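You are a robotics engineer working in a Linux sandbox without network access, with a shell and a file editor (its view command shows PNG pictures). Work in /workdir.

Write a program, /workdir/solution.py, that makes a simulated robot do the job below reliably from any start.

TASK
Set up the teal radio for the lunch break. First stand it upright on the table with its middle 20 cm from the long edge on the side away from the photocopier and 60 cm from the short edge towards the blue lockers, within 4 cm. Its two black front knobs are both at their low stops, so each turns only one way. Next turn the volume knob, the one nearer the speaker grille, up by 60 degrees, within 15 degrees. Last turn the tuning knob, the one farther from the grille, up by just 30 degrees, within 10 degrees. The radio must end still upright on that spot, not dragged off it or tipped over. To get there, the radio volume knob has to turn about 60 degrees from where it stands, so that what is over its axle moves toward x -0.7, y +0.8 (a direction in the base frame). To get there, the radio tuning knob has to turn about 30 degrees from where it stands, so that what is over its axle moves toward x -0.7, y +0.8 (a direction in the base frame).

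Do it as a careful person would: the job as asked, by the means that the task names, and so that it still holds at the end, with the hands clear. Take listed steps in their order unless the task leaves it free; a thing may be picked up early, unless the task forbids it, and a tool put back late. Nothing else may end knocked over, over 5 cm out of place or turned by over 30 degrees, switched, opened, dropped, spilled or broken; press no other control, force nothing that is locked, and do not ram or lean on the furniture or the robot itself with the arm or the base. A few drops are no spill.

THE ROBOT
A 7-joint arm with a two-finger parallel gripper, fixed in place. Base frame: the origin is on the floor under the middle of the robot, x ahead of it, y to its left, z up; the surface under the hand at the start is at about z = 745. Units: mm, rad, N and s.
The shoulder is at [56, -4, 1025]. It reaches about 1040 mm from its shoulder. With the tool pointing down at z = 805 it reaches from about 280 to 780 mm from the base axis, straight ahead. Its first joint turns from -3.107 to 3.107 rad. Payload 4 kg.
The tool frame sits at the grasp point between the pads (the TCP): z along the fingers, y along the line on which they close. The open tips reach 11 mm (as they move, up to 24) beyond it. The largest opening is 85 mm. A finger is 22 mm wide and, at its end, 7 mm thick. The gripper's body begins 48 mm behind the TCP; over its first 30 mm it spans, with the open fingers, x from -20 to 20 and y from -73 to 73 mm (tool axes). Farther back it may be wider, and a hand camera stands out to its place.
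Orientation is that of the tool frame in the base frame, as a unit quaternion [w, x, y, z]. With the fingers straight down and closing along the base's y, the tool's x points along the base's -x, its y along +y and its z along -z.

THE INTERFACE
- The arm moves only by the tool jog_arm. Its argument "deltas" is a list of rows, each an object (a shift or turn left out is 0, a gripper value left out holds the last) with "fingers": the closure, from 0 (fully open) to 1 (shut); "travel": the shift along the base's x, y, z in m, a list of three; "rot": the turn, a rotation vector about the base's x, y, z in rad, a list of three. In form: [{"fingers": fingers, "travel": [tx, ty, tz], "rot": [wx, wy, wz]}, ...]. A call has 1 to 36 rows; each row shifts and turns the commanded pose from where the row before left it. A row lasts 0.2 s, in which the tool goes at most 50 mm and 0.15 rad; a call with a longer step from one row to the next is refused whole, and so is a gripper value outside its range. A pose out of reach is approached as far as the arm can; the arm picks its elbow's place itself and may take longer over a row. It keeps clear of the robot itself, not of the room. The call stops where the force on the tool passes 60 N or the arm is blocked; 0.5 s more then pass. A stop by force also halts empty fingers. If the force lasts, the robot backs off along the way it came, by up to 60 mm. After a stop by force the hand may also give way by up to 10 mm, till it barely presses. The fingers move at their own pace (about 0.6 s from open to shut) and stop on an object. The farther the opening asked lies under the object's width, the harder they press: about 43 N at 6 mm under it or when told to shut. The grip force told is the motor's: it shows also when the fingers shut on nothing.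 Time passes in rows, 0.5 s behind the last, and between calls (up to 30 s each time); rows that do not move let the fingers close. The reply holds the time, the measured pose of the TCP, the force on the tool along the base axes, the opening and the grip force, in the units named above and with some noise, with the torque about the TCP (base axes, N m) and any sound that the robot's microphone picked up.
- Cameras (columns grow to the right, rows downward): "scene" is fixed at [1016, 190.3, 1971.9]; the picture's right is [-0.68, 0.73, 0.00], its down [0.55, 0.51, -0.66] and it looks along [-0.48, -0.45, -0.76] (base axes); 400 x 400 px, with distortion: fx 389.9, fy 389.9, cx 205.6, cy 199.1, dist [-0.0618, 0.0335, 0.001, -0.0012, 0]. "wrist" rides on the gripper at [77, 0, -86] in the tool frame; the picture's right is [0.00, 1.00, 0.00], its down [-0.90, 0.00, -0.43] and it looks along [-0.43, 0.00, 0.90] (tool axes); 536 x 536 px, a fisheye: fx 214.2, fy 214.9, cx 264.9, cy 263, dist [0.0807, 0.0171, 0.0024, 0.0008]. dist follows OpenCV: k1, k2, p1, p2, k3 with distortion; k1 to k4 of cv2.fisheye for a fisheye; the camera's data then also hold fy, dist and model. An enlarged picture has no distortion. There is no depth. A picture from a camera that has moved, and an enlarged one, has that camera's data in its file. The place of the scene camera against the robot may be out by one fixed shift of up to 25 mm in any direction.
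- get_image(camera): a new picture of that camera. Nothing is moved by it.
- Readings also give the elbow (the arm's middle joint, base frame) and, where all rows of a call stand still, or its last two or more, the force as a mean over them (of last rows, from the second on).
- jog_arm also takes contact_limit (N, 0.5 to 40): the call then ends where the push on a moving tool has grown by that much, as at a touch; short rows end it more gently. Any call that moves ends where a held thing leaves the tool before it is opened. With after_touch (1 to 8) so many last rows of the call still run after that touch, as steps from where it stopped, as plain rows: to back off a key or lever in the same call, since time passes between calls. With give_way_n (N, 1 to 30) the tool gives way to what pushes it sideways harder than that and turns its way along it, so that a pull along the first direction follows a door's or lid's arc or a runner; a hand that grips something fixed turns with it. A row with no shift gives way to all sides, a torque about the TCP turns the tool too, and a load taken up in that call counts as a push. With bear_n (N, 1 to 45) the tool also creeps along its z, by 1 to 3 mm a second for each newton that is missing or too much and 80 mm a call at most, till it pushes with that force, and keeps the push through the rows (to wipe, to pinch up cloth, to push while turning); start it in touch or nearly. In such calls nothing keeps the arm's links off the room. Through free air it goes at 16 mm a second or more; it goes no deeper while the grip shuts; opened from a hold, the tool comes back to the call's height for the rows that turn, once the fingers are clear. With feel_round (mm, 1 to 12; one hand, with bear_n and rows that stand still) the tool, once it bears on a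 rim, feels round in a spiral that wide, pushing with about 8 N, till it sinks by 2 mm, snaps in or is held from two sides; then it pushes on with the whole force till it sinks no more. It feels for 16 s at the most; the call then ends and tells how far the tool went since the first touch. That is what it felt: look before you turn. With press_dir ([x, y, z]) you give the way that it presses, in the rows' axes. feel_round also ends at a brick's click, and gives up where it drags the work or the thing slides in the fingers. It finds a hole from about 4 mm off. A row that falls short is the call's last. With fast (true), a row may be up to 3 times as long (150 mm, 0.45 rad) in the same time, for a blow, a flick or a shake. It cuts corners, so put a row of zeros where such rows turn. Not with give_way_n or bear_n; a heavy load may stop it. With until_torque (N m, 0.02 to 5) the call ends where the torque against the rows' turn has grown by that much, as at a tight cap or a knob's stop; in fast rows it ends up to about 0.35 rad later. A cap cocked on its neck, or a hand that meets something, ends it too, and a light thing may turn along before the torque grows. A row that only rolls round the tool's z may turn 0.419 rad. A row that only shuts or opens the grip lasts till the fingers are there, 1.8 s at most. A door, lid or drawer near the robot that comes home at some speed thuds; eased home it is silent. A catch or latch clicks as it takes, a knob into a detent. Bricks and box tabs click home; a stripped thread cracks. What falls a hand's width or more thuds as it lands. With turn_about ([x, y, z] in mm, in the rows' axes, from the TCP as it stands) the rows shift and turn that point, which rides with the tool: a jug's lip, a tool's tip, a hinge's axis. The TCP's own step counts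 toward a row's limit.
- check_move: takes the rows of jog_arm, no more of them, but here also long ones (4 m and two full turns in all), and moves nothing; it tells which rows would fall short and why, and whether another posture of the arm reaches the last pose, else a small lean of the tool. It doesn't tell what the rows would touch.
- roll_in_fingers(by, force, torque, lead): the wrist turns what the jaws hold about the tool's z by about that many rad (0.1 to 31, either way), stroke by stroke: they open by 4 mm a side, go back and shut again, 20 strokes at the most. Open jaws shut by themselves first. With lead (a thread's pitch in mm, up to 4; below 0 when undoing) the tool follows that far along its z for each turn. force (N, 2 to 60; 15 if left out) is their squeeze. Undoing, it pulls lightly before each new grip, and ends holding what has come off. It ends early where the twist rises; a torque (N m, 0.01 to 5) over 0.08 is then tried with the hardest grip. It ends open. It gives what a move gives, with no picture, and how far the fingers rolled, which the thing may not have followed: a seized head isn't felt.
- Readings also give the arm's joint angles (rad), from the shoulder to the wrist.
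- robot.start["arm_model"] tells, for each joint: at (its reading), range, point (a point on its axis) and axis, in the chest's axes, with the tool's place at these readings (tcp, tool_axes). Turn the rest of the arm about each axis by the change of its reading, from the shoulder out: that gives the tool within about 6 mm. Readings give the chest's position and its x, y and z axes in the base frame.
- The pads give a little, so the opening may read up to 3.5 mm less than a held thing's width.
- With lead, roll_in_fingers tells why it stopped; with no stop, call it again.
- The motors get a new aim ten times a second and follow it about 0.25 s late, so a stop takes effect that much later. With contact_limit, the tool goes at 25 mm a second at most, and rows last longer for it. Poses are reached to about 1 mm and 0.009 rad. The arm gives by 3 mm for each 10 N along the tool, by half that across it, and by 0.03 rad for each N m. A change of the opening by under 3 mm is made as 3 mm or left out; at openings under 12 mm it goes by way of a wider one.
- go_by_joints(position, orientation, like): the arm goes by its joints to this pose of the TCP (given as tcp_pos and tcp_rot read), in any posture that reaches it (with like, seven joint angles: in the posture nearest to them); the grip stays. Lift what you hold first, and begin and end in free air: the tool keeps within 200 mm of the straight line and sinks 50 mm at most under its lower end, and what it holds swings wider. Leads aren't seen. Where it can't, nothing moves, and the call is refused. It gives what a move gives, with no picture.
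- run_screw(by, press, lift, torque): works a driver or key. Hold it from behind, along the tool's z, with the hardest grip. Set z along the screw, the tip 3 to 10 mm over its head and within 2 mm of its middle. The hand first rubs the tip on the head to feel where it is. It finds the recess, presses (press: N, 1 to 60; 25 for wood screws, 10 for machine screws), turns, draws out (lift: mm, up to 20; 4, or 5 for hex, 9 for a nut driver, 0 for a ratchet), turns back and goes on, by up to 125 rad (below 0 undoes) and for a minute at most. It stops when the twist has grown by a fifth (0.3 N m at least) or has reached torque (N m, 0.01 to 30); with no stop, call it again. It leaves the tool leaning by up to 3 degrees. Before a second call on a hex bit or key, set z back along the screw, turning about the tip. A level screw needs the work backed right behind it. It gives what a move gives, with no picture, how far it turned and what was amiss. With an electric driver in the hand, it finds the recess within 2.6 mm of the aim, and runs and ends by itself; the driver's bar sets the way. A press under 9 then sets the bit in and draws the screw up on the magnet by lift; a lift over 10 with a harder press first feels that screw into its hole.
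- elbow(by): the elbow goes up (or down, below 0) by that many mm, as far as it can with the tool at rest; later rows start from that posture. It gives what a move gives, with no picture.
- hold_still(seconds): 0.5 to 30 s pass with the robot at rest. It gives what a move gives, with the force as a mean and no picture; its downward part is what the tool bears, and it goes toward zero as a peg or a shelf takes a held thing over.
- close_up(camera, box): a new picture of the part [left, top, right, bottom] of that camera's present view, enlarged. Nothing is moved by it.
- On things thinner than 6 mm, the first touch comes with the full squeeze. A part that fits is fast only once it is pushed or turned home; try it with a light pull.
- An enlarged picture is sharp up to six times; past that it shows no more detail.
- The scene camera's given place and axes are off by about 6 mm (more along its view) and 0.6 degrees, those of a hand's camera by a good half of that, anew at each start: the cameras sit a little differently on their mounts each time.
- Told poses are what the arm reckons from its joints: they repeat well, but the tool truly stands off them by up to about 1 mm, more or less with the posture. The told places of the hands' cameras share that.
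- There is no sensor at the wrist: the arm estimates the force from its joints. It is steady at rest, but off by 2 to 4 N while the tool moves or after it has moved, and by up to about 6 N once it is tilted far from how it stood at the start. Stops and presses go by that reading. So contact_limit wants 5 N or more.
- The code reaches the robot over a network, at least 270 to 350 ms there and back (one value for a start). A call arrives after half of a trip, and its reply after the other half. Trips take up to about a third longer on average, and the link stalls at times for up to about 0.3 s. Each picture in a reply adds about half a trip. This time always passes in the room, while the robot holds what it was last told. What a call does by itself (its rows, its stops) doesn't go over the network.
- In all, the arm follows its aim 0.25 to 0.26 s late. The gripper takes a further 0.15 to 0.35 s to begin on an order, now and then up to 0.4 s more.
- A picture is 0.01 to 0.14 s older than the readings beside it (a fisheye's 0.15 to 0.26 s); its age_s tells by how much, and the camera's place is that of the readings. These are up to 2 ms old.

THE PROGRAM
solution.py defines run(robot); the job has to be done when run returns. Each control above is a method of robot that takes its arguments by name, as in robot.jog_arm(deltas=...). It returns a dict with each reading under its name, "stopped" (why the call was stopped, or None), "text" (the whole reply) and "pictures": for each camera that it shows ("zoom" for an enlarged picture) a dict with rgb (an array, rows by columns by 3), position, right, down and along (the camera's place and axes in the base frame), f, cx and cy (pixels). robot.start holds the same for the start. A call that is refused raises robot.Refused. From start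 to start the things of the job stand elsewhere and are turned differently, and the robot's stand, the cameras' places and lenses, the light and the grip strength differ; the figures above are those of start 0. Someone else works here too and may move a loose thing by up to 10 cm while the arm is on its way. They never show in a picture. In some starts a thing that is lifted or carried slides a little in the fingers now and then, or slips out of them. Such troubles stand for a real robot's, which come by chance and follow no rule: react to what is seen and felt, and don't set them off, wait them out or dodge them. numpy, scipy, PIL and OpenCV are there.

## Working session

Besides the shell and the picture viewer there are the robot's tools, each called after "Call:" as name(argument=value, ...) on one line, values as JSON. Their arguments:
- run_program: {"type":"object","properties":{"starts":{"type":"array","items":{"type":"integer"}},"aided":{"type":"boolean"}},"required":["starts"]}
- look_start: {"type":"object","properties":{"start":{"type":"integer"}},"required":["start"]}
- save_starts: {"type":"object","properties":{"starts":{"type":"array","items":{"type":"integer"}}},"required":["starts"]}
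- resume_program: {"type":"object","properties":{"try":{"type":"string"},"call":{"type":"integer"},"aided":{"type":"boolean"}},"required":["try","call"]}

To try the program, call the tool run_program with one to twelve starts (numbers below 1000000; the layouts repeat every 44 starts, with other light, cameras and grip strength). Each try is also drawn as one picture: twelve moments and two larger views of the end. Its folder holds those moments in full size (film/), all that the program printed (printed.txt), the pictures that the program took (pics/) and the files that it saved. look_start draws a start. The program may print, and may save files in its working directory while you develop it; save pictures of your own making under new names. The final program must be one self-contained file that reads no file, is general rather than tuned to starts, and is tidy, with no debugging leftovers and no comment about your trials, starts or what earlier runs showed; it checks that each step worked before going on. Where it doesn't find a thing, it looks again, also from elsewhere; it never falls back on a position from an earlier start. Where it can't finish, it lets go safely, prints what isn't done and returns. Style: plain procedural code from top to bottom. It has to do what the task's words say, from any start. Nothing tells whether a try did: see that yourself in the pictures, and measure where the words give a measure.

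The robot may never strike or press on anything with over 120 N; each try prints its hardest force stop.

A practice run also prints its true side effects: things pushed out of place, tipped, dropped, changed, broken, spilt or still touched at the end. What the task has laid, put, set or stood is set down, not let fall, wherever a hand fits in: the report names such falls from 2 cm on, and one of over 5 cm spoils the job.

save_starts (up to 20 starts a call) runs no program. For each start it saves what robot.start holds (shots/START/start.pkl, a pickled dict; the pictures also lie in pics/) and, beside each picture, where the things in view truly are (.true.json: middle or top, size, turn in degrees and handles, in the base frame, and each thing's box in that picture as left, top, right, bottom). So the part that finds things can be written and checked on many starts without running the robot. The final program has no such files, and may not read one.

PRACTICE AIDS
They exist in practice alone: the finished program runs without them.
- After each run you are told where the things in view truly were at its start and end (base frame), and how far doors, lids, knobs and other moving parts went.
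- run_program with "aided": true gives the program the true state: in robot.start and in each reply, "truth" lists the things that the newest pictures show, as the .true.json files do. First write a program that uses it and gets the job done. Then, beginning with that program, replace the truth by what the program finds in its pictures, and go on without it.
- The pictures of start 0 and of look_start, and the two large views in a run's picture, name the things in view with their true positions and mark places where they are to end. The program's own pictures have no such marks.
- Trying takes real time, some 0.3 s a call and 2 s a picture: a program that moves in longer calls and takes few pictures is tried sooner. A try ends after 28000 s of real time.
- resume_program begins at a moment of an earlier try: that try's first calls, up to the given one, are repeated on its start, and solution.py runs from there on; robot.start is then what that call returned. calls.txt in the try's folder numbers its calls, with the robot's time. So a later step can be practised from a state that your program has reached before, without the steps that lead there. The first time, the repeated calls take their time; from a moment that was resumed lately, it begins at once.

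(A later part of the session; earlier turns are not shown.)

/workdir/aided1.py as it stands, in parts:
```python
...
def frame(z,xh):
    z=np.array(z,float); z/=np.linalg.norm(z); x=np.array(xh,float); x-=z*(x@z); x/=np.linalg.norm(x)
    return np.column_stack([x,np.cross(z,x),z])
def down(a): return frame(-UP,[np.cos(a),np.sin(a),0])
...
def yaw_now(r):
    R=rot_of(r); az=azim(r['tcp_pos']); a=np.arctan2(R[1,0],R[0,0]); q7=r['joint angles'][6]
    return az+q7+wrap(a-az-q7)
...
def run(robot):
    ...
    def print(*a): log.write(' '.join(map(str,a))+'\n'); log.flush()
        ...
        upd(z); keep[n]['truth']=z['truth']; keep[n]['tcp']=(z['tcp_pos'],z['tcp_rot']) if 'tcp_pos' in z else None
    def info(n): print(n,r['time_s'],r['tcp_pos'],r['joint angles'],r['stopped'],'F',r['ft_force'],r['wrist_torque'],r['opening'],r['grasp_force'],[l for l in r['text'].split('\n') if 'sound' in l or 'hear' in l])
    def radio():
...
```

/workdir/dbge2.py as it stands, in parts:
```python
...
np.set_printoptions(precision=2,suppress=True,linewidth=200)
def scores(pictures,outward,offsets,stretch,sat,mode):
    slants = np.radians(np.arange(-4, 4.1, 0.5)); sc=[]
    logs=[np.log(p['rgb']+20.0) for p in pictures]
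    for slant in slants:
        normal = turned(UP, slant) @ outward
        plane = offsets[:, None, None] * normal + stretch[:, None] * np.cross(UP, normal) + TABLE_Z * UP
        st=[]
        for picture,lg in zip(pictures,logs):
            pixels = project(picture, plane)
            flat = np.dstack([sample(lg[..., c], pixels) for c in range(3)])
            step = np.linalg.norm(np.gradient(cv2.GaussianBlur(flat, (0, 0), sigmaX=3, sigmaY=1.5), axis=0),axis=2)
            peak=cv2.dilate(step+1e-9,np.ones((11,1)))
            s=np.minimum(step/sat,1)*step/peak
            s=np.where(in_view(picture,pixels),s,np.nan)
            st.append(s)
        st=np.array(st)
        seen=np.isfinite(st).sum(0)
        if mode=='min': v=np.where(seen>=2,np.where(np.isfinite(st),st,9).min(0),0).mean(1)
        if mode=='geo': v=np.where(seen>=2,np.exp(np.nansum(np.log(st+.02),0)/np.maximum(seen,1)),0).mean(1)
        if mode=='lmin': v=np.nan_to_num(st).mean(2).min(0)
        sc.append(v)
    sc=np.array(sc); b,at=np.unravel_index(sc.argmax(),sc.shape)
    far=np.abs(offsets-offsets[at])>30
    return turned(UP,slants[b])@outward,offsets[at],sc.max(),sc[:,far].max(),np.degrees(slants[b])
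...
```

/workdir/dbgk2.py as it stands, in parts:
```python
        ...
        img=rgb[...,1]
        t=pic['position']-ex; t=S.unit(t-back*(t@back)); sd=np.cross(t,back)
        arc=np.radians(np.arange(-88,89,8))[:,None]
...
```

```bash
cd /workdir && cp solution.py draft1.py && cat > solution.py <<'EOF'
"""Stands the teal radio on its spot, then turns up its volume knob and its tuning knob.

Lengths are in mm and angles in rad. The radio's own axes: x along it towards the knobs' end,
y from its front to its back, z up from the table. A radio pose is (x, y, heading of its own x).
"arm" is a dict with the robot, its newest readings and the mounting error of its hand camera.
"""
import cv2
import numpy as np
from scipy.ndimage import map_coordinates
from scipy.optimize import least_squares
from scipy.spatial.transform import Rotation

UP = np.array([0.0, 0.0, 1.0])

# The room: the table is to the robot's right, with the photocopier beyond it and the lockers ahead.
TABLE_Z = 745.0
TO_LOCKERS = np.array([1.0, 0.0, 0.0])
AWAY_FROM_COPIER = np.array([0.0, 1.0, 0.0])

# The job: the spot, and for each knob its place along the radio and its clockwise turn.
FROM_LONG_EDGE = 200.0
FROM_SHORT_EDGE = 600.0
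PLACING = "standing the radio on its spot"
KNOBS = {"turning up the volume knob": (52.0, np.radians(60)),
         "turning up the tuning knob": (99.0, np.radians(30))}

# The radio's shape.
BODY_MIDDLE = np.array([0.0, 0.0, 84.0])
BODY_HALF = np.array([128.0, 42.0, 69.5])
BODY_ROUNDING = 19.5
HANDLE_Z = 184.0
KNOB_FACE_Y = -61.0
KNOB_Z = 56.0
KNOB_RADIUS = 12.7
KNOB_LENGTH = 16.2
KNOB_CHAMFER = 2.7

# The arm, the hand, and the fingers' closures.
SHOULDER = np.array([60.0, 0.0, 1025.0])
WRIST_REACH = 712.0
WRIST_TO_TCP = 310.0
ROLL_RANGE = np.radians(168)
TCP_TO_TIPS = 23.0
OPEN, ROUND_HANDLE, ROUND_KNOB, ON_KNOB, SHUT = 0.0, 0.45, 0.55, 0.74, 1.0

# How the job is done.
SURVEY_SPOTS = ([0, -420, 1200], [250, -300, 1200], [400, -370, 1170])
SPARE_SPOTS = ([150, -480, 1180], [450, -180, 1180], [-150, -330, 1200], [330, -480, 1120])
HOVER_Z = TABLE_Z + 295
GRIP_Z = TABLE_Z + HANDLE_Z + 13
CARRY_LIFT = 18.5
LANE_LENGTH = 210.0
KNOB_TILT = np.radians(25)
KNOB_FIRST_ROLL = np.radians(-22)
KNOB_BITE = 10.0
KNOB_SLACK = np.radians(4)
MOST_ROUNDS = 24


# ---------------------------------------------------------------- geometry

def unit(vectors):
    return vectors / np.linalg.norm(vectors, axis=-1, keepdims=True)


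def wrap(angle):
    return (angle + np.pi) % (2 * np.pi) - np.pi


def turned(axis, angle):
    return Rotation.from_rotvec(axis * angle).as_matrix()


def level(heading):
    return np.array([np.cos(heading), np.sin(heading), 0.0])


def grid(*axes):
    return np.stack(np.meshgrid(*axes, indexing="ij"), -1).reshape(-1, len(axes))


def on_radio(pose, points):
    """Points in the radio's own axes, brought into the base frame."""
    return np.asarray(points, float) @ turned(UP, pose[2]).T + [pose[0], pose[1], TABLE_Z]


def is_near(pose, other, distance, degrees):
    return np.hypot(*(pose - other)[:2]) < distance and abs(wrap(pose[2] - other[2])) < np.radians(degrees)


def tcp(arm):
    return np.array(arm["now"]["tcp_pos"], float)


def orientation(reading):
    w, x, y, z = reading["tcp_rot"]
    return Rotation.from_quat([x, y, z, w]).as_matrix()


# ---------------------------------------------------------------- cameras

def camera_axes(picture):
    return np.array([picture["right"], picture["down"], picture["along"]], float)


def project(picture, points):
    """The pixels of points in a picture of the hand's fisheye, or in an enlarged one."""
    seen = (points - picture["position"]) @ camera_axes(picture).T
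    if picture.get("model") == "fisheye":
        radius = np.linalg.norm(seen[..., :2], axis=-1, keepdims=True) + 1e-9
        angle = np.arctan2(radius, seen[..., 2:])
        flat = seen[..., :2] / radius * angle * np.polyval([*picture["dist"][::-1], 1.0], angle ** 2)
    else:
        flat = seen[..., :2] / seen[..., 2:]
    return flat * [picture["f"], picture.get("fy", picture["f"])] + [picture["cx"], picture["cy"]]


def rays(picture, pixels):
    """The directions in which pixels of a fisheye picture look."""
    lens = np.array([[picture["f"], 0, picture["cx"]], [0, picture["fy"], picture["cy"]], [0, 0, 1]])
    flat = cv2.fisheye.undistortPoints(pixels.reshape(-1, 1, 2).copy(), lens, np.asarray(picture["dist"], float))
    return unit(np.column_stack([flat.reshape(-1, 2), np.ones(len(flat))]) @ camera_axes(picture))


def in_view(picture, pixels):
    half = picture["rgb"].shape[0] / 2
    return np.linalg.norm(pixels - half, axis=-1) < half - 5


def sample(image, pixels):
    return map_coordinates(image, [pixels[..., 1], pixels[..., 0]], order=1, mode="nearest")


def fit_dark_outline(picture, brightness, points, outward, freedoms):
    """The shift, made of the given freedoms, that lays points on a dark thing's outline; and the contrast there."""
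    best = np.zeros(3)
    for reach, step in ((14.0, 1.0), (1.5, 0.25)):
        shifts = best + grid(*[np.arange(-reach, reach + step, step)] * len(freedoms)) @ freedoms
        outer = sample(brightness, project(picture, points + 0.8 * outward + shifts[:, None]))
        inner = sample(brightness, project(picture, points - 0.8 * outward + shifts[:, None]))
        contrast = ((outer - inner) / (outer + inner + 1)).mean(1)
        best = shifts[contrast.argmax()]
    return best, contrast.max()


def mount_error(start, pictures):
    """How far the hand camera sits from its stated place, in its own axes, judged by the open finger pads."""
    stated, tool = start["pictures"]["wrist"], orientation(start)
    mounted = dict(stated, position=(stated["position"] - start["tcp_pos"]) @ tool,
                   **{axis: stated[axis] @ tool for axis in ("right", "down", "along")})
    pad_edges = (([-5, 42.5, 11], [5, 42.5, 11], [0, -1, 0]),
                 ([-11, 42.5, 3], [-11, 42.5, -12], [0, -1, 0]),
                 ([10.3, 43.5, 9.3], [10.3, 47.5, 9.3], [0.83, 0, 0.56]))
    points = np.vstack([np.linspace(a, b, 5) * [1, side, 1] for a, b, _ in pad_edges for side in (-1, 1)])
    outward = np.vstack([np.linspace(n, n, 5) * [1, side, 1] for _, _, n in pad_edges for side in (-1, 1)])
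    brightness = cv2.GaussianBlur(np.max([picture["rgb"].mean(2) for picture in pictures], 0), (0, 0), 0.8)
    shift, contrast = fit_dark_outline(mounted, brightness, points, outward, np.eye(3))
    return -camera_axes(mounted) @ shift if contrast > 0.2 else np.zeros(3)


def corrected(picture, error):
    return dict(picture, position=picture["position"] + error @ camera_axes(picture))


def hand_picture(arm):
    return corrected(arm["robot"].get_image(camera="wrist")["pictures"]["wrist"], arm["mount error"])


# ---------------------------------------------------------------- seeing the table

def edge_evidence(pictures, normal, offsets, stretch):
    """From 0 to 1, how well the pictures agree on an edge in the table's plane, across and along a line."""
    plane = offsets[:, None, None] * normal + stretch[:, None] * np.cross(normal, UP) + TABLE_Z * UP
    total, views = 0.0, 0
    for picture in pictures:
        pixels = project(picture, plane)
        flat = np.log(np.dstack([sample(colour, pixels) for colour in cv2.split(picture["rgb"] + 20.0)]))
        step = np.linalg.norm(np.gradient(cv2.GaussianBlur(flat, (0, 0), sigmaX=3, sigmaY=1.5), axis=0), axis=2)
        strength = np.minimum(step / 0.025, 1.0) * step / cv2.dilate(step + 1e-9, np.ones((11, 1)))
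        total = total + in_view(picture, pixels) * np.log(strength + 0.02)
        views = views + in_view(picture, pixels)
    return (views > 1) * np.exp(total / np.maximum(views, 1))


def find_edge(pictures, outward, offsets, stretch):
    """The table's edge that faces about that way, as its outward normal and its offset, or None."""
    normals = [turned(UP, slant) @ outward for slant in np.radians(np.arange(-4, 4.1, 0.5))]
    middle = stretch.mean() * np.cross(outward, UP)
    scores = np.array([edge_evidence(pictures, normal, offsets + middle @ normal, stretch).mean(1)
                       for normal in normals])
    best, at = np.unravel_index(scores.argmax(), scores.shape)
    rival = scores[:, np.abs(offsets - offsets[at]) > 30].max()
    if scores.max() < max(0.35, 1.15 * rival):
        return None
    return normals[best], offsets[at] + middle @ normals[best]


def find_goal(pictures, radio):
    """The pose that the radio is to end in, with its front away from the lockers, or None.

    The long edge is found first, and the short edge is sought where the long one ends.
    """
    middle = on_radio(radio, [0, 0, 0])
    stretch = middle @ TO_LOCKERS + np.arange(-480, 900, 8.0)
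    offsets = np.arange(middle @ AWAY_FROM_COPIER - 40, -60, 2.0)
    long_edge = find_edge(pictures, AWAY_FROM_COPIER, offsets, stretch[:100])
    if long_edge is None:
        return None
    normal, offset = long_edge
    presence = edge_evidence(pictures, normal, offset + np.arange(-16, 17, 2.0), stretch)[6:11].max(0)
    corner = stretch[np.cumsum(presence - 0.6 * np.median(presence[:100]) - 0.1).argmax()]
    short_edge = find_edge(pictures, TO_LOCKERS, corner + np.arange(-80, 140, 2.0), np.arange(60, 400, 8.0) - offset)
    if short_edge is None:
        return None
    x, y = np.linalg.solve([normal[:2], short_edge[0][:2]], [offset - FROM_LONG_EDGE, short_edge[1] - FROM_SHORT_EDGE])
    return np.array([x, y, np.arctan2(-normal[1], -normal[0])])


# ---------------------------------------------------------------- seeing the radio

def teal(picture):
    red, green, blue = cv2.split(cv2.GaussianBlur(picture["rgb"].astype(np.float32), (0, 0), 0.7))
    low, high = np.minimum(green, blue), np.maximum(green, blue)
    return ((low - red > 0.12 * (high + 25)) & (np.abs(green - blue) < 0.5 * (high - red))).astype(np.float32)


def rough_radio(pictures):
    """Where the radio's top best fits the teal in pictures from above (front and back not told apart), or None."""
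    xs, ys = np.arange(-500, 900, 8.0), np.arange(-1000, -100, 8.0)
    cells = grid(xs, ys, [TABLE_Z + BODY_MIDDLE[2] + BODY_HALF[2] - 10])
    votes, views = 0.0, 0
    for picture in pictures:
        pixels = project(picture, cells)
        below = in_view(picture, pixels) & (unit(cells - picture["position"])[:, 2] < -0.5)
        votes = votes + below * sample(teal(picture), pixels)
        views = views + below
    share = (votes / np.maximum(views, min(2, len(pictures)))).reshape(len(xs), len(ys))
    window = grid(*[np.arange(-160, 161, 8.0)] * 2, [0.0])
    best_fit, best_pose = 0.3, None
    for heading in np.radians(np.arange(0, 180, 6)):
        beyond = (np.abs(window @ turned(UP, heading)) - BODY_HALF)[:, :2].max(1).reshape(41, 41)
        top, rim = beyond < 0, (beyond > 4) & (beyond < 24)
        fit = cv2.filter2D(share, -1, top / top.sum() - 0.4 * rim / rim.sum(), borderType=cv2.BORDER_CONSTANT)
        if fit.max() > best_fit:
            i, j = np.unravel_index(fit.argmax(), fit.shape)
            best_fit, best_pose = fit.max(), np.array([xs[i], ys[j], heading])
    return best_pose


def facing(pictures, pose):
    """The pose or its half turn, whichever has the grille and the aerial where the pictures show no teal."""
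    grille = (grid(np.arange(-100, 10, 10), [-43], np.arange(40, 125, 10)), [0, -1, 0], 0.3)
    aerial = (grid(np.arange(-100, 70, 5), [31.5], [160]), UP, 0.8)
    choices = (pose, np.array([pose[0], pose[1], wrap(pose[2] + np.pi)]))
    evidence = [0.0, 0.0]
    for picture in pictures:
        mask = teal(picture)
        for index, choice in enumerate(choices):
            for patch, normal, least_squareness in (grille, aerial):
                points = on_radio(choice, patch)
                pixels = project(picture, points)
                squareness = unit(picture["position"] - points.mean(0)) @ turned(UP, choice[2]) @ normal
                weight = max(0.0, squareness - least_squareness)
                evidence[index] += weight * np.mean(in_view(picture, pixels) * (0.5 - sample(mask, pixels)))
    return choices[int(np.argmax(evidence))]


def outline_gaps(pose, origin, directions):
    """By how much each ray misses the radio's body; below 0 where it goes through."""
    axes = turned(UP, pose[2])
    origin, directions = (origin - on_radio(pose, BODY_MIDDLE)) @ axes, directions @ axes
    depths = np.linspace(-160, 160, 81) - (directions @ origin)[:, None]
    beyond = np.abs(origin + depths[..., None] * directions[:, None]) - (BODY_HALF - BODY_ROUNDING)
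    return (np.linalg.norm(np.maximum(beyond, 0), axis=-1) + np.minimum(beyond.max(-1), 0)).min(1) - BODY_ROUNDING


def fit_radio(picture):
    """The upright radio's pose, or None, from its outline in a picture from above; and the share that fits."""
    pose = rough_radio([picture])
    if pose is None:
        return None, 0.0
    mask = cv2.morphologyEx(teal(picture), cv2.MORPH_CLOSE, np.ones((5, 5))).astype(np.uint8)
    outlines, _ = cv2.findContours(mask, cv2.RETR_EXTERNAL, cv2.CHAIN_APPROX_NONE)
    pixels = np.vstack([outline for outline in outlines if len(outline) > 60] or outlines).reshape(-1, 2)
    directions = rays(picture, pixels[in_view(picture, pixels)][::3].astype(float))
    directions = directions[outline_gaps(pose, picture["position"], directions) < 40]
    if len(directions) < 40:
        return None, 0.0
    for tolerance in (10.0, 3.0):
        fit = least_squares(outline_gaps, pose, args=(picture["position"], directions), loss="arctan",
                            f_scale=tolerance, x_scale=[1, 1, 0.01], max_nfev=30)
        pose = fit.x
    return pose, np.mean(np.abs(fit.fun) < 3)


def still_there(arm, radio):
    """Whether a new picture shows the radio where it was last seen."""
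    seen, _ = fit_radio(hand_picture(arm))
    return seen is not None and any(is_near(seen + [0, 0, half_turn], radio, 12, 6) for half_turn in (0, np.pi))


# ---------------------------------------------------------------- seeing a knob

def find_knob_face(picture, expected, axes):
    """The middle of the face of a dark knob near the expected place, or None."""
    right, back = axes[:, 0], axes[:, 1]
    aside = unit(np.cross(picture["position"] - expected, back))
    arc = np.radians(np.arange(-88, 89, 8))[:, None]
    far_side = np.sin(arc) * aside + np.cos(arc) * np.cross(aside, back)
    outline = np.vstack([KNOB_CHAMFER * back + KNOB_RADIUS * far_side, KNOB_LENGTH * back - KNOB_RADIUS * far_side])
    green = cv2.GaussianBlur(picture["rgb"][..., 1].astype(float), (0, 0), 1.0)
    shift, contrast = fit_dark_outline(picture, green, expected + outline, np.vstack([far_side, -far_side]),
                                       np.array([right, back]))
    return expected + shift if contrast > 0.08 else None


def read_pointer(picture, face, axes):
    """The angle of the white bar on a knob's face, clockwise from the top, or None."""
    spots = grid(*[np.linspace(-12, 12, 121)] * 2)
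    whiteness = cv2.GaussianBlur(picture["rgb"].astype(float), (0, 0), 1.0).min(2)
    white = sample(whiteness, project(picture, face + spots @ [axes[:, 0], UP]))
    on_face = np.linalg.norm(spots, axis=1) < KNOB_RADIUS - 1
    dark, bright = np.percentile(white[on_face], [50, 98])
    marked = (on_face & (white > (dark + bright) / 2)).reshape(121, 121).astype(np.uint8)
    _, labels, stats, _ = cv2.connectedComponentsWithStats(marked)
    if bright < 1.6 * dark or len(stats) < 2:
        return None
    bar = spots[labels.ravel() == 1 + stats[1:, cv2.CC_STAT_AREA].argmax()]
    spreads, directions = np.linalg.eigh(np.cov(bar.T))
    pointer = directions[:, 1] * np.sign(directions[:, 1] @ bar.mean(0))
    if spreads[1] < 4 * spreads[0] or np.linalg.norm(bar.mean(0) - 7 * pointer) > 3:
        return None
    return np.arctan2(*pointer)


def see_knob(arm, radio, along):
    """The middle of a knob's face and its pointer's angle, from an enlarged picture, or None."""
    expected, axes = on_radio(radio, [along, KNOB_FACE_Y, KNOB_Z]), turned(UP, radio[2])
    whole = hand_picture(arm)
    column, row = project(whole, expected)
    half = 42 * whole["f"] / np.linalg.norm(expected - whole["position"])
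    box = [int(edge) for edge in (column - half, row - half, column + half, row + half)]
    picture = corrected(arm["robot"].close_up(camera="wrist", box=box)["pictures"]["zoom"], arm["mount error"])
    face = find_knob_face(picture, expected, axes)
    pointer = None if face is None else read_pointer(picture, face, axes)
    return None if pointer is None else (face, pointer)


# ---------------------------------------------------------------- moving

def bearing(point):
    return np.arctan2(point[1] - SHOULDER[1], point[0] - SHOULDER[0])


def hand_heading(arm):
    """The heading of the tool's x, counted on through the turn that the last joint has made."""
    side = orientation(arm["now"])[:, 1]
    about = bearing(tcp(arm)) + arm["now"]["joint angles"][6]
    return about + wrap(np.arctan2(side[1], side[0]) + np.pi / 2 - about)


def pointing_down(point, heading):
    """The tool's axes when it points down at that point, leaning only as far as the arm's reach calls for."""
    upright = np.column_stack([level(heading), level(heading - np.pi / 2), -UP])
    for lean in np.radians(np.arange(0, 30, 0.5)):
        leaning = turned(level(bearing(point) - np.pi / 2), lean) @ upright
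        if np.linalg.norm(point - WRIST_TO_TCP * leaning[:, 2] - SHOULDER) < WRIST_REACH:
            break
    return leaning


def follow(arm, poses, step=40.0, fingers=None, **options):
    """Takes the tool through poses (point, axes), by at most a step to a row. True if it got to the last one."""
    rows, point, axes = [], tcp(arm), orientation(arm["now"])
    for next_point, next_axes in poses:
        travel, turn = next_point - point, Rotation.from_matrix(next_axes @ axes.T).as_rotvec()
        count = int(max(np.linalg.norm(travel) / step, np.linalg.norm(turn) / 0.13)) + 1
        rows += [{"travel": (travel / count / 1000).tolist(), "rot": (turn / count).tolist()}] * count
        point, axes = next_point, next_axes
    if fingers is not None:
        rows[0] = dict(rows[0], fingers=fingers)
    for first in range(0, len(rows), 36):
        arm["now"] = arm["robot"].jog_arm(deltas=rows[first:first + 36], **options)
        if arm["now"]["stopped"]:
            return False
    miss = Rotation.from_matrix(axes @ orientation(arm["now"]).T).magnitude()
    return np.linalg.norm(tcp(arm) - point) < 8 and miss < 0.06


def shift_tool(arm, travel, **options):
    return follow(arm, [(tcp(arm) + travel, orientation(arm["now"]))], **options)


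def set_fingers(arm, closure):
    arm["now"] = arm["robot"].jog_arm(deltas=[{"fingers": closure}])


def rise(arm):
    """Brings the hand straight up to the height at which it clears everything, and points it down."""
    point = np.append(tcp(arm)[:2], max(tcp(arm)[2], HOVER_Z))
    axes = pointing_down(point, hand_heading(arm))
    if point[2] - tcp(arm)[2] > 5 or axes[:, 2] @ orientation(arm["now"])[:, 2] < 0.999:
        follow(arm, [(point, axes)], step=30)


def go_above(arm, point, heading):
    """Goes, open and pointing down, over all on the table to a point; the hand turns through the headings between."""
    rise(arm)
    start, end = np.append(tcp(arm), hand_heading(arm)), np.append(point, heading)
    count = int(max(np.linalg.norm((end - start)[:3]) / 35, abs(end[3] - start[3]) / 0.11)) + 1
    way = np.linspace(start, end, count + 1)[1:]
    return follow(arm, [(stop[:3], pointing_down(stop[:3], stop[3])) for stop in way], fingers=OPEN)


# ---------------------------------------------------------------- standing the radio on its spot

def survey(arm):
    """Looks over the table from high up, from more spots if need be. Gives the radio's rough pose and its goal."""
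    taken = []
    for spot in SURVEY_SPOTS + SPARE_SPOTS:
        go_above(arm, spot, -np.pi / 2)
        taken.append(arm["robot"].get_image(camera="wrist")["pictures"]["wrist"])
        if len(taken) < len(SURVEY_SPOTS):
            continue
        arm["mount error"] = mount_error(arm["robot"].start, taken)
        pictures = [corrected(picture, arm["mount error"]) for picture in taken]
        radio = rough_radio(pictures[-3:])
        goal = None if radio is None else find_goal(pictures, radio)
        if goal is not None:
            return facing(pictures[-3:], radio), goal
    raise RuntimeError("the radio or the table's edges could not be found")


def grip_plan(radio, goal):
    """The hand's heading on the handle and the turn to give the radio, as far as the wrist's range goes."""
    short_way = wrap(goal[2] - radio[2])
    plans = []
    for heading in radio[2] + np.pi * np.arange(-3, 4):
        roll = heading - bearing(radio)
        if abs(roll) > ROLL_RANGE:
            continue
        for wanted in (short_way, short_way - np.copysign(2 * np.pi, short_way)):
            turn = np.clip(heading + wanted, bearing(goal) - ROLL_RANGE, bearing(goal) + ROLL_RANGE) - heading
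            plans.append((20 * abs(wanted - turn) + abs(wanted) + 0.1 * abs(roll), heading, turn))
    return min(plans)[1:]


def hover_over_radio(arm, radio, goal):
    """Brings the hand over the upright radio, following it if it isn't where it was. Gives its exact pose."""
    for _ in range(6):
        go_above(arm, [radio[0], radio[1], HOVER_Z], grip_plan(radio, goal)[0])
        picture = hand_picture(arm)
        seen, share = fit_radio(picture)
        seen = None if seen is None else facing([picture], seen)
        if seen is not None and not is_near(seen, radio, 20, 10):
            radio = seen
        elif share > 0.55:
            return seen
        else:
            radio, _ = survey(arm)
    raise RuntimeError("the radio was not seen standing upright")


def holds_handle(arm):
    return 8 < arm["now"]["opening"] < 18


def grip_handle(arm, radio, heading):
    """Goes down to the handle in two stages, looking after each, and grips it. True if it holds it."""
    point = np.array([radio[0], radio[1], GRIP_Z])
    if not (go_above(arm, point + 40 * UP, heading) and still_there(arm, radio)):
        return False
    set_fingers(arm, ROUND_HANDLE)
    if not (follow(arm, [(point, pointing_down(point, heading))], step=5, contact_limit=8) and still_there(arm, radio)):
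        return False
    set_fingers(arm, SHUT)
    return holds_handle(arm)


def carry_way(radio, end):
    """Radio poses that lead unturned into the lane along the table's long edge, then turning along it to the end."""
    lane = np.array([np.clip(radio[0], end[0] - LANE_LENGTH, end[0] + LANE_LENGTH), end[1], radio[2]])
    way = []
    for first, last in ((radio, lane), (lane, end)):
        count = int(max(np.hypot(*(last - first)[:2]) / 16, abs(last[2] - first[2]) / 0.08)) + 1
        way += list(np.linspace(first, last, count + 1)[1:])
    return way


def carry(arm, radio, end):
    """Carries the gripped radio just above the table for as long as the hand bears it. Gives about where it is."""
    unloaded, heading = arm["now"]["ft_force"][2], hand_heading(arm)
    offset, axes = tcp(arm) + CARRY_LIFT * UP - on_radio(radio, [0, 0, 0]), orientation(arm["now"])
    poses = []
    for pose in carry_way(radio, end):
        turn = turned(UP, pose[2] - radio[2])
        poses.append((on_radio(pose, [0, 0, 0]) + turn @ offset, turn @ axes))
    shift_tool(arm, CARRY_LIFT * UP, step=5)
    for first in range(0, len(poses), 8):
        bears = holds_handle(arm) and unloaded - arm["now"]["ft_force"][2] > 5
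        if not (bears and follow(arm, poses[first:first + 8])):
            break
    return np.append(tcp(arm)[:2], wrap(radio[2] + hand_heading(arm) - heading))


def let_go(arm):
    """Sets the radio down if the hand still has it, frees the handle, rises and opens."""
    if holds_handle(arm) and tcp(arm)[2] > GRIP_Z + 2:
        shift_tool(arm, (GRIP_Z - 3 - tcp(arm)[2]) * UP, step=4, contact_limit=9)
    if 2 < arm["now"]["opening"] < 40:
        set_fingers(arm, ROUND_HANDLE)
    rise(arm)
    set_fingers(arm, OPEN)


# ---------------------------------------------------------------- turning the knobs

def knob_pose(face, radio, roll, gap):
    """The tool's pose with its tips that far in front of a knob's face, rolled about the knob's axle."""
    right, back, _ = turned(UP, radio[2]).T
    fingers = back * np.cos(KNOB_TILT) - UP * np.sin(KNOB_TILT)
    axes = turned(back, roll) @ np.column_stack([np.cross(right, fingers), right, fingers])
    return face - gap * back - TCP_TO_TIPS * axes[:, 2], axes


def twist_knob(arm, radio, along, face, angle):
    """Grips a knob, turns it about its axle, lets go and backs off. False if the knob wasn't there to grip."""
    roll = KNOB_FIRST_ROLL - min(angle, 0.0)
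    if not follow(arm, [knob_pose(face, radio, roll, 25.0)], step=20, fingers=ROUND_KNOB):
        return False
    seen = see_knob(arm, radio, along)
    if seen is None or np.linalg.norm(seen[0] - face) > 6:
        return False
    face = (face + seen[0]) / 2
    gripped = follow(arm, [knob_pose(face, radio, roll, -KNOB_BITE)], step=5, contact_limit=7)
    if gripped:
        set_fingers(arm, ON_KNOB)
        gripped = abs(arm["now"]["opening"] - 2 * KNOB_RADIUS) < 3.5
    if gripped:
        rolls = np.linspace(roll, roll + angle, int(abs(angle) / 0.08) + 2)[1:]
        follow(arm, [knob_pose(face, radio, part, -KNOB_BITE) for part in rolls])
    set_fingers(arm, ROUND_KNOB)
    shift_tool(arm, -36 * turned(UP, radio[2])[:, 1], step=10)
    return gripped


def turn_knobs(arm, radio, low_stops, done):
    """Turns the knobs in order until each pointer shows its turn. Leaves off if the radio isn't where it was."""
    viewing = knob_pose(on_radio(radio, [62, KNOB_FACE_Y, KNOB_Z + 8]), radio, 0.0, 90.0)
    above = np.append(viewing[0][:2], HOVER_Z)
    if not (go_above(arm, above, wrap(radio[2] + np.pi / 2)) and still_there(arm, radio)):
        return
    for _ in range(6):
        if not follow(arm, [viewing], step=22):
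            return
        for name, (along, wanted) in KNOBS.items():
            seen = see_knob(arm, radio, along)
            if seen is None:
                return
            face, pointer = seen
            missing = wrap(low_stops.setdefault(name, pointer) + wanted - pointer)
            done[name] = abs(missing) < KNOB_SLACK
            if not done[name]:
                break
        if done[name] or not twist_knob(arm, radio, along, face, missing):
            return


# ---------------------------------------------------------------- the job

def run(robot):
    arm = {"robot": robot, "now": robot.start, "mount error": np.zeros(3)}
    done = dict.fromkeys([PLACING, *KNOBS], False)
    low_stops = {}
    try:
        radio, goal = survey(arm)
        for _ in range(MOST_ROUNDS):
            radio = hover_over_radio(arm, radio, goal)
            distance, degrees = (25, 10) if low_stops else (15, 6)
            done[PLACING] = is_near(radio, goal, distance, degrees)
            if all(done.values()):
                print("The radio stands on its spot, with both knobs turned up.")
                return
            if done[PLACING]:
                turn_knobs(arm, radio, low_stops, done)
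            else:
                heading, turn = grip_plan(radio, goal)
                if grip_handle(arm, radio, heading):
                    radio = carry(arm, radio, np.append(goal[:2], radio[2] + turn))
                let_go(arm)
    except (RuntimeError, robot.Refused) as trouble:
        print("Stopped:", trouble)
    let_go(arm)
    undone = [step for step in done if not done[step]]
    print("Not done:", ", ".join(undone) or "the last look at the radio")
EOF
awk 'length>120{print FILENAME": "FNR}' solution.py; python -m pyflakes solution.py 2>&1 | head; python sim_path.py | tail -3
cat > devtail.py <<'EOF'


# ---- development logging
import functools as _ft
np.set_printoptions(precision=2, suppress=True, linewidth=200)
_LOG = {}
def _log(*w):
    with open("log.txt", "a") as f:
        f.write(" ".join(map(str, w)) + "\n")
def _wrap(name):
    fn = globals()[name]
    def inner(*a, **k):
        out = fn(*a, **k)
        arm = a[0] if isinstance(a[0], dict) and "now" in a[0] else None
        if name == "follow":
            if not out: _log("  follow FALSE", arm["now"]["stopped"] and arm["now"]["stopped"][:60], tcp(arm), arm["now"]["opening"], arm["now"]["ft_force"], arm["now"]["joint angles"], k)
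        else:
            _log(name, out, *([] if arm is None else [arm["now"]["time_s"], "op", arm["now"]["opening"], "F", arm["now"]["ft_force"], "z", tcp(arm)[2], "q7", arm["now"]["joint angles"][6]]))
        return out
    globals()[name] = inner
for _n in ("follow", "survey", "fit_radio", "still_there", "see_knob", "grip_handle", "carry", "twist_knob", "hover_over_radio"):
    _wrap(_n)
EOF
cp solution.py clean.py; cat clean.py devtail.py > solution.py; python -c "import solution"
```

```text
python3.13: No module named pyflakes
[11, 18, 21, 27, 38, 40, 43, 46, 48, 50, 52, 53, 55, 60, 61, 62, 64, 65, 65, 66, 66, 66, 66, 66, 66, 66, 66, 66, 66, 66, 66, 66, 67, 68, 68, 68, 68, 69, 69, 69, 69, 69, 69, 69]
start clear [13, 16, 18, 23, 27, 28, 33, 36, 39, 45, 46, 47, 48, 48, 55, 56, 58, 62, 62, 69, 85, 87, 87, 91, 94, 97, 98, 100, 100, 100, 101, 103, 116, 124, 127, 131, 146, 148, 150, 159, 170, 172, 176, 178]
2030 [(-30, np.float64(0.0)), (-10, np.float64(0.0)), (0, np.float64(0.0)), (5, np.float64(0.001))] (array([3.]), array([1]))
```

Call:
run_program(starts=[101,2,5,18,41,28])

```text
start 101: the program ran to its end; ended at 92 s after 59 calls; force stops 0; side effects: none; picture: runs/011_start101/film.png
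truly, at the start (base frame, mm): radio middle [302.0, -353.0, 841.0], turned -132.0 degrees; lunch table top [150.0, -650.0, 745.0], turned -90.0 degrees; radio volume knob middle [229.0, -357.0, 801.0], turned to 0.0 degrees (shut 0.0, open 270.0); radio tuning knob middle [197.0, -391.0, 801.0], turned to 0.0 degrees (shut 0.0, open 270.0); empty lime can middle [550.0, -370.0, 806.0], turned -90.0 degrees; paper cup middle [620.0, -550.0, 790.0], turned -90.0 degrees
truly, at the end (base frame, mm): radio middle [146.0, -457.0, 841.0], turned -89.0 degrees; lunch table top [150.0, -650.0, 745.0], turned -90.0 degrees; radio volume knob middle [96.0, -509.0, 801.0], turned to 59.5 degrees (shut 0.0, open 270.0); radio tuning knob middle [97.0, -556.0, 801.0], turned to 29.7 degrees (shut 0.0, open 270.0); pepper mill middle [230.0, -680.0, 835.0], turned -90.0 degrees; salt shaker middle [150.0, -670.0, 789.0], turned -90.0 degrees; sugar pourer middle [50.0, -690.0, 812.0], turned -90.0 degrees
truly, parts that move: radio volume knob turns from 0 (shut) to 270 (open) degrees: 0 at the start, 0 to 59.5 on the way, 59.5 at the end; radio tuning knob turns from 0 (shut) to 270 (open) degrees: 0 at the start, 0 to 29.9 on the way, 29.7 at the end; label maker y key slides from 0 (shut) to 2 (open) mm: -0 at the start, -0 to -0 on the way, -0 at the end; label maker t key slides from 0 (shut) to 2 (open) mm: -0 at the start, -0 to -0 on the way, -0 at the end; label maker u key slides from 0 (shut) to 2 (open) mm: -0 at the start, -0 to -0 on the way, -0 at the end; label maker r key slides from 0 (shut) to 2 (open) mm: -0 at the start, -0 to -0 on the way, -0 at the end; label maker i key slides from 0 (shut) to 2 (open) mm: -0 at the start, -0 to -0 on the way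, -0 at the end; label maker e key slides from 0 (shut) to 2 (open) mm: -0 at the start, -0 to -0 on the way, -0 at the end
The radio stands on its spot, with both knobs turned up.

start 2: the program ran to its end; ended at 136 s after 88 calls; force stops 0; side effects: none; picture: runs/011_start2/film.png
truly, at the start (base frame, mm): radio middle [341.0, -405.0, 841.0], turned 14.0 degrees; radio volume knob middle [404.0, -443.0, 801.0], turned to 0.0 degrees (shut 0.0, open 270.0); radio tuning knob middle [449.0, -431.0, 801.0], turned to 0.0 degrees (shut 0.0, open 270.0); empty lime can middle [600.0, -370.0, 806.0], turned -90.0 degrees
truly, at the end (base frame, mm): radio middle [201.0, -448.0, 841.0], turned -91.0 degrees; lunch table top [200.0, -650.0, 745.0], turned -90.0 degrees; radio volume knob middle [148.0, -499.0, 801.0], turned to 60.0 degrees (shut 0.0, open 270.0); radio tuning knob middle [147.0, -546.0, 801.0], turned to 31.7 degrees (shut 0.0, open 270.0); pepper mill middle [280.0, -680.0, 835.0], turned -90.0 degrees; salt shaker middle [200.0, -670.0, 789.0], turned -90.0 degrees; sugar pourer middle [100.0, -690.0, 812.0], turned -90.0 degrees
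truly, parts that move: radio volume knob turns from 0 (shut) to 270 (open) degrees: 0 at the start, 0 to 60 on the way, 60 at the end; radio tuning knob turns from 0 (shut) to 270 (open) degrees: 0 at the start, 0 to 31.7 on the way, 31.7 at the end; label maker j key slides from 0 (shut) to 2 (open) mm: -0 at the start, -0 to -0 on the way, -0 at the end; label maker k key slides from 0 (shut) to 2 (open) mm: -0 at the start, -0 to -0 on the way, -0 at the end; label maker l key slides from 0 (shut) to 2 (open) mm: -0 at the start, -0 to -0 on the way, -0 at the end; label maker v key slides from 0 (shut) to 2 (open) mm: -0 at the start, -0 to -0 on the way, -0 at the end; label maker c key slides from 0 (shut) to 2 (open) mm: -0 at the start, -0 to -0 on the way, -0 at the end; label maker b key slides from 0 (shut) to 2 (open) mm: -0 at the start, -0 to -0 on the way, -0 at the end
The radio stands on its spot, with both knobs turned up.

start 5: the program ran to its end; ended at 100 s after 61 calls; force stops 0; side effects: none; picture: runs/011_start5/film.png
truly, at the start (base frame, mm): radio middle [157.0, -371.0, 841.0], turned 74.0 degrees; lunch table top [100.0, -650.0, 745.0], turned -90.0 degrees; radio volume knob middle [221.0, -335.0, 801.0], turned to 0.0 degrees (shut 0.0, open 270.0); radio tuning knob middle [234.0, -290.0, 801.0], turned to 0.0 degrees (shut 0.0, open 270.0); pepper mill middle [180.0, -680.0, 835.0], turned -90.0 degrees; salt shaker middle [100.0, -670.0, 789.0], turned -90.0 degrees; empty lime can middle [500.0, -370.0, 806.0], turned -90.0 degrees; sugar pourer middle [0.0, -690.0, 812.0], turned -90.0 degrees
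truly, at the end (base frame, mm): radio middle [92.0, -458.0, 841.0], turned -92.0 degrees; lunch table top [100.0, -650.0, 745.0], turned -90.0 degrees; radio volume knob middle [39.0, -508.0, 801.0], turned to 59.4 degrees (shut 0.0, open 270.0); radio tuning knob middle [38.0, -555.0, 801.0], turned to 29.7 degrees (shut 0.0, open 270.0); pepper mill middle [180.0, -680.0, 835.0], turned -90.0 degrees; salt shaker middle [100.0, -670.0, 789.0], turned -90.0 degrees; sugar pourer middle [0.0, -690.0, 812.0], turned -90.0 degrees
truly, parts that move: radio volume knob turns from 0 (shut) to 270 (open) degrees: 0 at the start, 0 to 59.7 on the way, 59.4 at the end; radio tuning knob turns from 0 (shut) to 270 (open) degrees: 0 at the start, 0 to 29.8 on the way, 29.7 at the end; label maker h key slides from 0 (shut) to 2 (open) mm: -0 at the start, -0 to -0 on the way, -0 at the end; label maker j key slides from 0 (shut) to 2 (open) mm: -0 at the start, -0 to -0 on the way, -0 at the end; label maker k key slides from 0 (shut) to 2 (open) mm: -0 at the start, -0 to -0 on the way, -0 at the end; label maker l key slides from 0 (shut) to 2 (open) mm: -0 at the start, -0 to -0 on the way, -0 at the end; label maker v key slides from 0 (shut) to 2 (open) mm: -0 at the start, -0 to -0 on the way, -0 at the end; label maker c key slides from 0 (shut) to 2 (open) mm: -0 at the start, -0 to -0 on the way, -0 at the end
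The radio stands on its spot, with both knobs turned up.

start 18: the program ran to its end; ended at 130 s after 89 calls; force stops 0; side effects: none; picture: runs/011_start18/film.png
truly, at the start (base frame, mm): radio middle [304.0, -629.0, 841.0], turned -97.0 degrees; lunch table top [100.0, -650.0, 745.0], turned -90.0 degrees; radio volume knob middle [246.0, -674.0, 801.0], turned to 0.0 degrees (shut 0.0, open 270.0); radio tuning knob middle [240.0, -720.0, 801.0], turned to 0.0 degrees (shut 0.0, open 270.0); empty lime can middle [500.0, -370.0, 806.0], turned -90.0 degrees; paper cup middle [570.0, -550.0, 790.0], turned -90.0 degrees; bread roll middle [455.0, -700.0, 772.0]; muffin middle [565.0, -705.0, 786.0], turned -90.0 degrees; bread tray middle [510.0, -700.0, 757.0], turned -90.0 degrees
truly, at the end (base frame, mm): radio middle [99.0, -452.0, 841.0], turned -91.0 degrees; lunch table top [100.0, -650.0, 745.0], turned -90.0 degrees; radio volume knob middle [47.0, -503.0, 801.0], turned to 60.5 degrees (shut 0.0, open 270.0); radio tuning knob middle [46.0, -550.0, 801.0], turned to 30.5 degrees (shut 0.0, open 270.0); pepper mill middle [180.0, -680.0, 835.0], turned -90.0 degrees; salt shaker middle [100.0, -670.0, 789.0], turned -90.0 degrees; sugar pourer middle [0.0, -690.0, 812.0], turned -90.0 degrees
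truly, parts that move: radio volume knob turns from 0 (shut) to 270 (open) degrees: 0 at the start, 0 to 60.5 on the way, 60.5 at the end; radio tuning knob turns from 0 (shut) to 270 (open) degrees: 0 at the start, 0 to 30.6 on the way, 30.5 at the end; label maker y key slides from 0 (shut) to 2 (open) mm: -0 at the start, -0 to -0 on the way, -0 at the end; label maker t key slides from 0 (shut) to 2 (open) mm: -0 at the start, -0 to -0 on the way, -0 at the end; label maker u key slides from 0 (shut) to 2 (open) mm: -0 at the start, -0 to -0 on the way, -0 at the end; label maker r key slides from 0 (shut) to 2 (open) mm: -0 at the start, -0 to -0 on the way, -0 at the end; label maker i key slides from 0 (shut) to 2 (open) mm: -0 at the start, -0 to -0 on the way, -0 at the end; label maker e key slides from 0 (shut) to 2 (open) mm: -0 at the start, -0 to -0 on the way, -0 at the end
The radio stands on its spot, with both knobs turned up.

start 41: the program ran to its end; ended at 109 s after 63 calls; force stops 0; side effects: none; picture: runs/011_start41/film.png
truly, at the start (base frame, mm): radio middle [369.0, -577.0, 841.0], turned 98.0 degrees; lunch table top [150.0, -600.0, 745.0], turned -90.0 degrees; radio volume knob middle [413.0, -518.0, 801.0], turned to 0.0 degrees (shut 0.0, open 270.0); radio tuning knob middle [406.0, -472.0, 801.0], turned to 0.0 degrees (shut 0.0, open 270.0); pepper mill middle [230.0, -630.0, 835.0], turned -90.0 degrees; salt shaker middle [150.0, -620.0, 789.0], turned -90.0 degrees; empty lime can middle [550.0, -320.0, 806.0], turned -90.0 degrees; sugar pourer middle [50.0, -640.0, 812.0], turned -90.0 degrees
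truly, at the end (base frame, mm): radio middle [158.0, -405.0, 841.0], turned -89.0 degrees; lunch table top [150.0, -600.0, 745.0], turned -90.0 degrees; radio volume knob middle [107.0, -458.0, 801.0], turned to 58.6 degrees (shut 0.0, open 270.0); radio tuning knob middle [108.0, -505.0, 801.0], turned to 29.5 degrees (shut 0.0, open 270.0); pepper mill middle [230.0, -630.0, 835.0], turned -90.0 degrees; salt shaker middle [150.0, -620.0, 789.0], turned -90.0 degrees; sugar pourer middle [50.0, -640.0, 812.0], turned -90.0 degrees
truly, parts that move: radio volume knob turns from 0 (shut) to 270 (open) degrees: 0 at the start, 0 to 59.3 on the way, 58.6 at the end; radio tuning knob turns from 0 (shut) to 270 (open) degrees: 0 at the start, 0 to 29.6 on the way, 29.5 at the end; label maker k key slides from 0 (shut) to 2 (open) mm: -0 at the start, -0 to -0 on the way, -0 at the end; label maker l key slides from 0 (shut) to 2 (open) mm: -0 at the start, -0 to -0 on the way, -0 at the end; label maker v key slides from 0 (shut) to 2 (open) mm: -0 at the start, -0 to -0 on the way, -0 at the end; label maker c key slides from 0 (shut) to 2 (open) mm: -0 at the start, -0 to -0 on the way, -0 at the end; label maker b key slides from 0 (shut) to 2 (open) mm: -0 at the start, -0 to -0 on the way, -0 at the end; label maker x key slides from 0 (shut) to 2 (open) mm: -0 at the start, -0 to -0 on the way, -0 at the end
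The radio stands on its spot, with both knobs turned up.

start 28: the program ran to its end; ended at 91 s after 58 calls; force stops 0; side effects: none; picture: runs/011_start28/film.png
truly, at the start (base frame, mm): radio middle [353.0, -560.0, 841.0], turned -102.0 degrees; lunch table top [150.0, -600.0, 745.0], turned -90.0 degrees; radio volume knob middle [292.0, -601.0, 801.0], turned to 0.0 degrees (shut 0.0, open 270.0); radio tuning knob middle [283.0, -647.0, 801.0], turned to 0.0 degrees (shut 0.0, open 270.0); empty lime can middle [550.0, -320.0, 806.0], turned -90.0 degrees; paper cup middle [620.0, -500.0, 790.0], turned -90.0 degrees
truly, at the end (base frame, mm): radio middle [153.0, -404.0, 841.0], turned -91.0 degrees; lunch table top [150.0, -600.0, 745.0], turned -90.0 degrees; radio volume knob middle [101.0, -455.0, 801.0], turned to 59.4 degrees (shut 0.0, open 270.0); radio tuning knob middle [101.0, -502.0, 801.0], turned to 29.7 degrees (shut 0.0, open 270.0); pepper mill middle [230.0, -630.0, 835.0], turned -90.0 degrees; salt shaker middle [150.0, -620.0, 789.0], turned -90.0 degrees; sugar pourer middle [50.0, -640.0, 812.0], turned -90.0 degrees
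truly, parts that move: radio volume knob turns from 0 (shut) to 270 (open) degrees: 0 at the start, 0 to 59.4 on the way, 59.4 at the end; radio tuning knob turns from 0 (shut) to 270 (open) degrees: 0 at the start, 0 to 29.7 on the way, 29.7 at the end; label maker j key slides from 0 (shut) to 2 (open) mm: -0 at the start, -0 to -0 on the way, -0 at the end; label maker k key slides from 0 (shut) to 2 (open) mm: -0 at the start, -0 to -0 on the way, -0 at the end; label maker l key slides from 0 (shut) to 2 (open) mm: -0 at the start, -0 to -0 on the way, -0 at the end; label maker v key slides from 0 (shut) to 2 (open) mm: -0 at the start, -0 to -0 on the way, -0 at the end; label maker b key slides from 0 (shut) to 2 (open) mm: -0 at the start, -0 to -0 on the way, -0 at the end; label maker c key slides from 0 (shut) to 2 (open) mm: -0 at the start, -0 to -0 on the way, -0 at the end
The radio stands on its spot, with both knobs turned up.
```

```bash
cd /workdir && cat > logsum.py <<'EOF'
import sys,glob,re
for d in sorted(glob.glob(sys.argv[1])):
    L=open(d+'/log.txt').read().split('\n'); out=[]
    for l in L:
        if 'FALSE' in l and 'force on the tool changed' in l and "'contact_limit': 9" in l: continue
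        if 'FALSE' in l or 'False' in l or 'None' in l: out.append('   '+re.sub(r'np.float64|array','',l)[:210])
        elif l.startswith('carry') and len([x for x in L if x.startswith('carry')])>1: out.append('   '+l[:140])
    print(d,'carries',sum(l.startswith('carry') for l in L),'twists',sum(l.startswith('twist') for l in L),'shares',[round(float(re.search(r'float64\(([\d.]+)\)',l)[1]),2) for l in L if l.startswith('fit_radio') and 'float64' in l][:12])
    if out: print('\n'.join(out))
EOF
python logsum.py 'runs/011_*'
```

```text
runs/011_start101 carries 1 twists 2 shares [0.98, 0.57, 0.4, 0.85, 0.55, 0.96]
runs/011_start18 carries 3 twists 2 shares [0.7, 0.84, 0.42, 0.35, 0.85, 0.85, 0.42, 0.34, 0.46, 0.83, 0.48, 0.36]
     follow FALSE stopped in row 6: the held thing left the tool; the commande [ 305.4 -545.6  961.4] 0.0 [-1.1, 0.1, 0.3] [-1.122, 0.745, 0.059, 1.026, -0.04, 1.356, -0.532] {}
   carry [ 305.4  -545.6    -1.71] 29.6 op 0.0 F [-1.1, 0.1, 0.3] z 961.4 q7 -0.532
     follow FALSE stopped in row 6: the held thing left the tool; the commande [ 102.7 -454.9  962.8] 0.0 [0.2, -1.2, -0.4] [-1.44, 0.417, 0.058, 1.606, -0.026, 1.11, -0.065] {}
   carry [ 102.7  -454.9    -1.57] 54.0 op 0.0 F [0.2, -1.2, -0.4] z 962.8 q7 -0.065
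   carry [ 102.2  -454.     -1.57] 72.6 op 11.5 F [-0.2, -0.5, -11.9] z 960.4 q7 -0.066
runs/011_start2 carries 3 twists 2 shares [0.99, 0.59, 0.49, 0.7, 0.98, 0.59, 0.5, 0.7, 0.99, 0.59, 0.49, 0.94]
     follow FALSE stopped in row 4: the held thing left the tool; the commande [ 341.6 -449.9  960.5] 0.0 [0.5, 0.0, 0.7] [-0.942, 0.592, 0.119, 1.318, -0.066, 1.239, 1.309] {}
   carry [ 341.6  -449.9     0.24] 30.7 op 0.0 F [0.5, 0.0, 0.7] z 960.5 q7 1.309
     follow FALSE stopped in row 4: the held thing left the tool; the commande [ 339.4 -452.7  961.4] 0.0 [0.2, -0.2, 0.0] [-0.948, 0.585, 0.126, 1.326, -0.073, 1.227, 1.26] {}
   carry [ 339.4  -452.7     0.18] 49.7 op 0.0 F [0.2, -0.2, 0.0] z 961.4 q7 1.26
   carry [ 201.5  -453.2    -1.57] 75.5 op 11.6 F [0.2, 0.3, -10.4] z 960.7 q7 -0.049
runs/011_start28 carries 1 twists 2 shares [0.97, 0.58, 0.4, 0.98, 0.7, 0.98]
runs/011_start41 carries 1 twists 2 shares [1.0, 0.53, 0.46, 0.82, 0.36, 0.94]
runs/011_start5 carries 1 twists 2 shares [0.97, 0.54, 0.48, 0.91, 0.53, 0.93]
```

```bash
cd /workdir && sed -E 's/np.float64|array//g' runs/011_start18/log.txt | cut -c1-150 | sed -n 1,32p; ls runs/011_start18/pics | grep png | tr '\n' ' '
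```

```text
survey (([ 300.  , -608.  ,   -1.78]), ([ 102.  , -454.  ,   -1.57])) 10.3 op 85.1 F [-2.0, 0.1, -0.3] z 1170.0 q7 -0.73
fit_radio (([ 305.95, -628.81,    1.43]), (0.6983240223463687))
fit_radio (([ 305.82, -629.2 ,    1.43]), (0.8361581920903954))
hover_over_radio [ 305.82 -629.2    -1.71] 16.3 op 85.1 F [-2.1, 0.2, -1.5] z 1039.9 q7 -0.49
fit_radio (([ 300.72, -627.92,    1.49]), (0.4160756501182033))
still_there True 18.3 op 85.1 F [1.3, -0.2, -0.1] z 981.9 q7 -0.482
fit_radio (([ 300.18, -627.84,    1.49]), (0.3471264367816092))
still_there True 23.1 op 47.4 F [0.6, -0.5, -0.1] z 941.5 q7 -0.482
grip_handle True 25.4 op 11.8 F [-1.4, 0.3, -0.5] z 941.8 q7 -0.48
  follow FALSE stopped in row 6: the held thing left the tool; the commande [ 305.4 -545.6  961.4] 0.0 [-1.1, 0.1, 0.3] [-1.122, 0.745, 0.059, 1.026, 
carry [ 305.4  -545.6    -1.71] 29.6 op 0.0 F [-1.1, 0.1, 0.3] z 961.4 q7 -0.532
fit_radio (([ 301.86, -587.09,    1.41]), (0.8497652582159625))
fit_radio (([ 302.22, -587.46,    1.41]), (0.8514851485148515))
hover_over_radio [ 302.22 -587.46   -1.73] 36.4 op 85.1 F [-1.0, 0.1, 0.2] z 1040.1 q7 -0.527
fit_radio (([ 297.81, -586.02,    1.47]), (0.42042755344418054))
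still_there True 38.2 op 85.1 F [-0.2, 2.0, -0.1] z 981.7 q7 -0.518
fit_radio (([ 297.47, -586.16,    1.46]), (0.3425287356321839))
still_there True 43.0 op 47.4 F [0.1, -1.4, 1.2] z 941.8 q7 -0.513
grip_handle True 45.3 op 11.5 F [-2.2, -1.4, 2.7] z 942.8 q7 -0.511
  follow FALSE stopped in row 6: the held thing left the tool; the commande [ 102.7 -454.9  962.8] 0.0 [0.2, -1.2, -0.4] [-1.44, 0.417, 0.058, 1.606, 
carry [ 102.7  -454.9    -1.57] 54.0 op 0.0 F [0.2, -1.2, -0.4] z 962.8 q7 -0.065
fit_radio (([ 124.95, -450.6 ,    1.52]), (0.45955882352941174))
fit_radio (([ 124.32, -451.  ,    1.53]), (0.8252427184466019))
hover_over_radio [ 124.32 -451.     -1.61] 60.0 op 85.1 F [0.4, -1.7, -0.7] z 1040.0 q7 -0.161
fit_radio (([ 124.13, -450.67,    1.53]), (0.48291571753986334))
still_there True 61.8 op 85.1 F [-0.7, 1.9, -1.8] z 981.6 q7 -0.154
fit_radio (([ 120.54, -450.7 ,    1.57]), (0.3629976580796253))
still_there True 66.7 op 47.4 F [0.9, 0.6, -1.9] z 941.7 q7 -0.145
grip_handle True 69.6 op 11.5 F [-1.2, 0.1, -2.3] z 942.0 q7 -0.141
carry [ 102.2  -454.     -1.57] 72.6 op 11.5 F [-0.2, -0.5, -11.9] z 960.4 q7 -0.066
fit_radio (([ 102.58, -453.71,    1.58]), (0.8475336322869955))
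hover_over_radio [ 102.58 -453.71   -1.56] 81.1 op 85.1 F [0.6, 0.3, -0.1] z 1039.9 q7 -0.065
000_scene.png 000_wrist.png 004_wrist.png 006_wrist.png 009_wrist.png 011_wrist.png 014_wrist.png 016_wrist.png 020_wrist.png 028_wrist.png 031_wrist.png 033_wrist.png 037_wrist.png 048_wrist.png 051_wrist.png 053_wrist.png 057_wrist.png 068_wrist.png 071_wrist.png 073_wrist.png 074_zoom.png 077_wrist.png 078_zoom.png 086_wrist.png 088_zoom.png 089_wrist.png 090_zoom.png 092_wrist.png 093_zoom.png 102_wrist.png 103_zoom.png 104_wrist.png 105_zoom.png 109_wrist.png 
```

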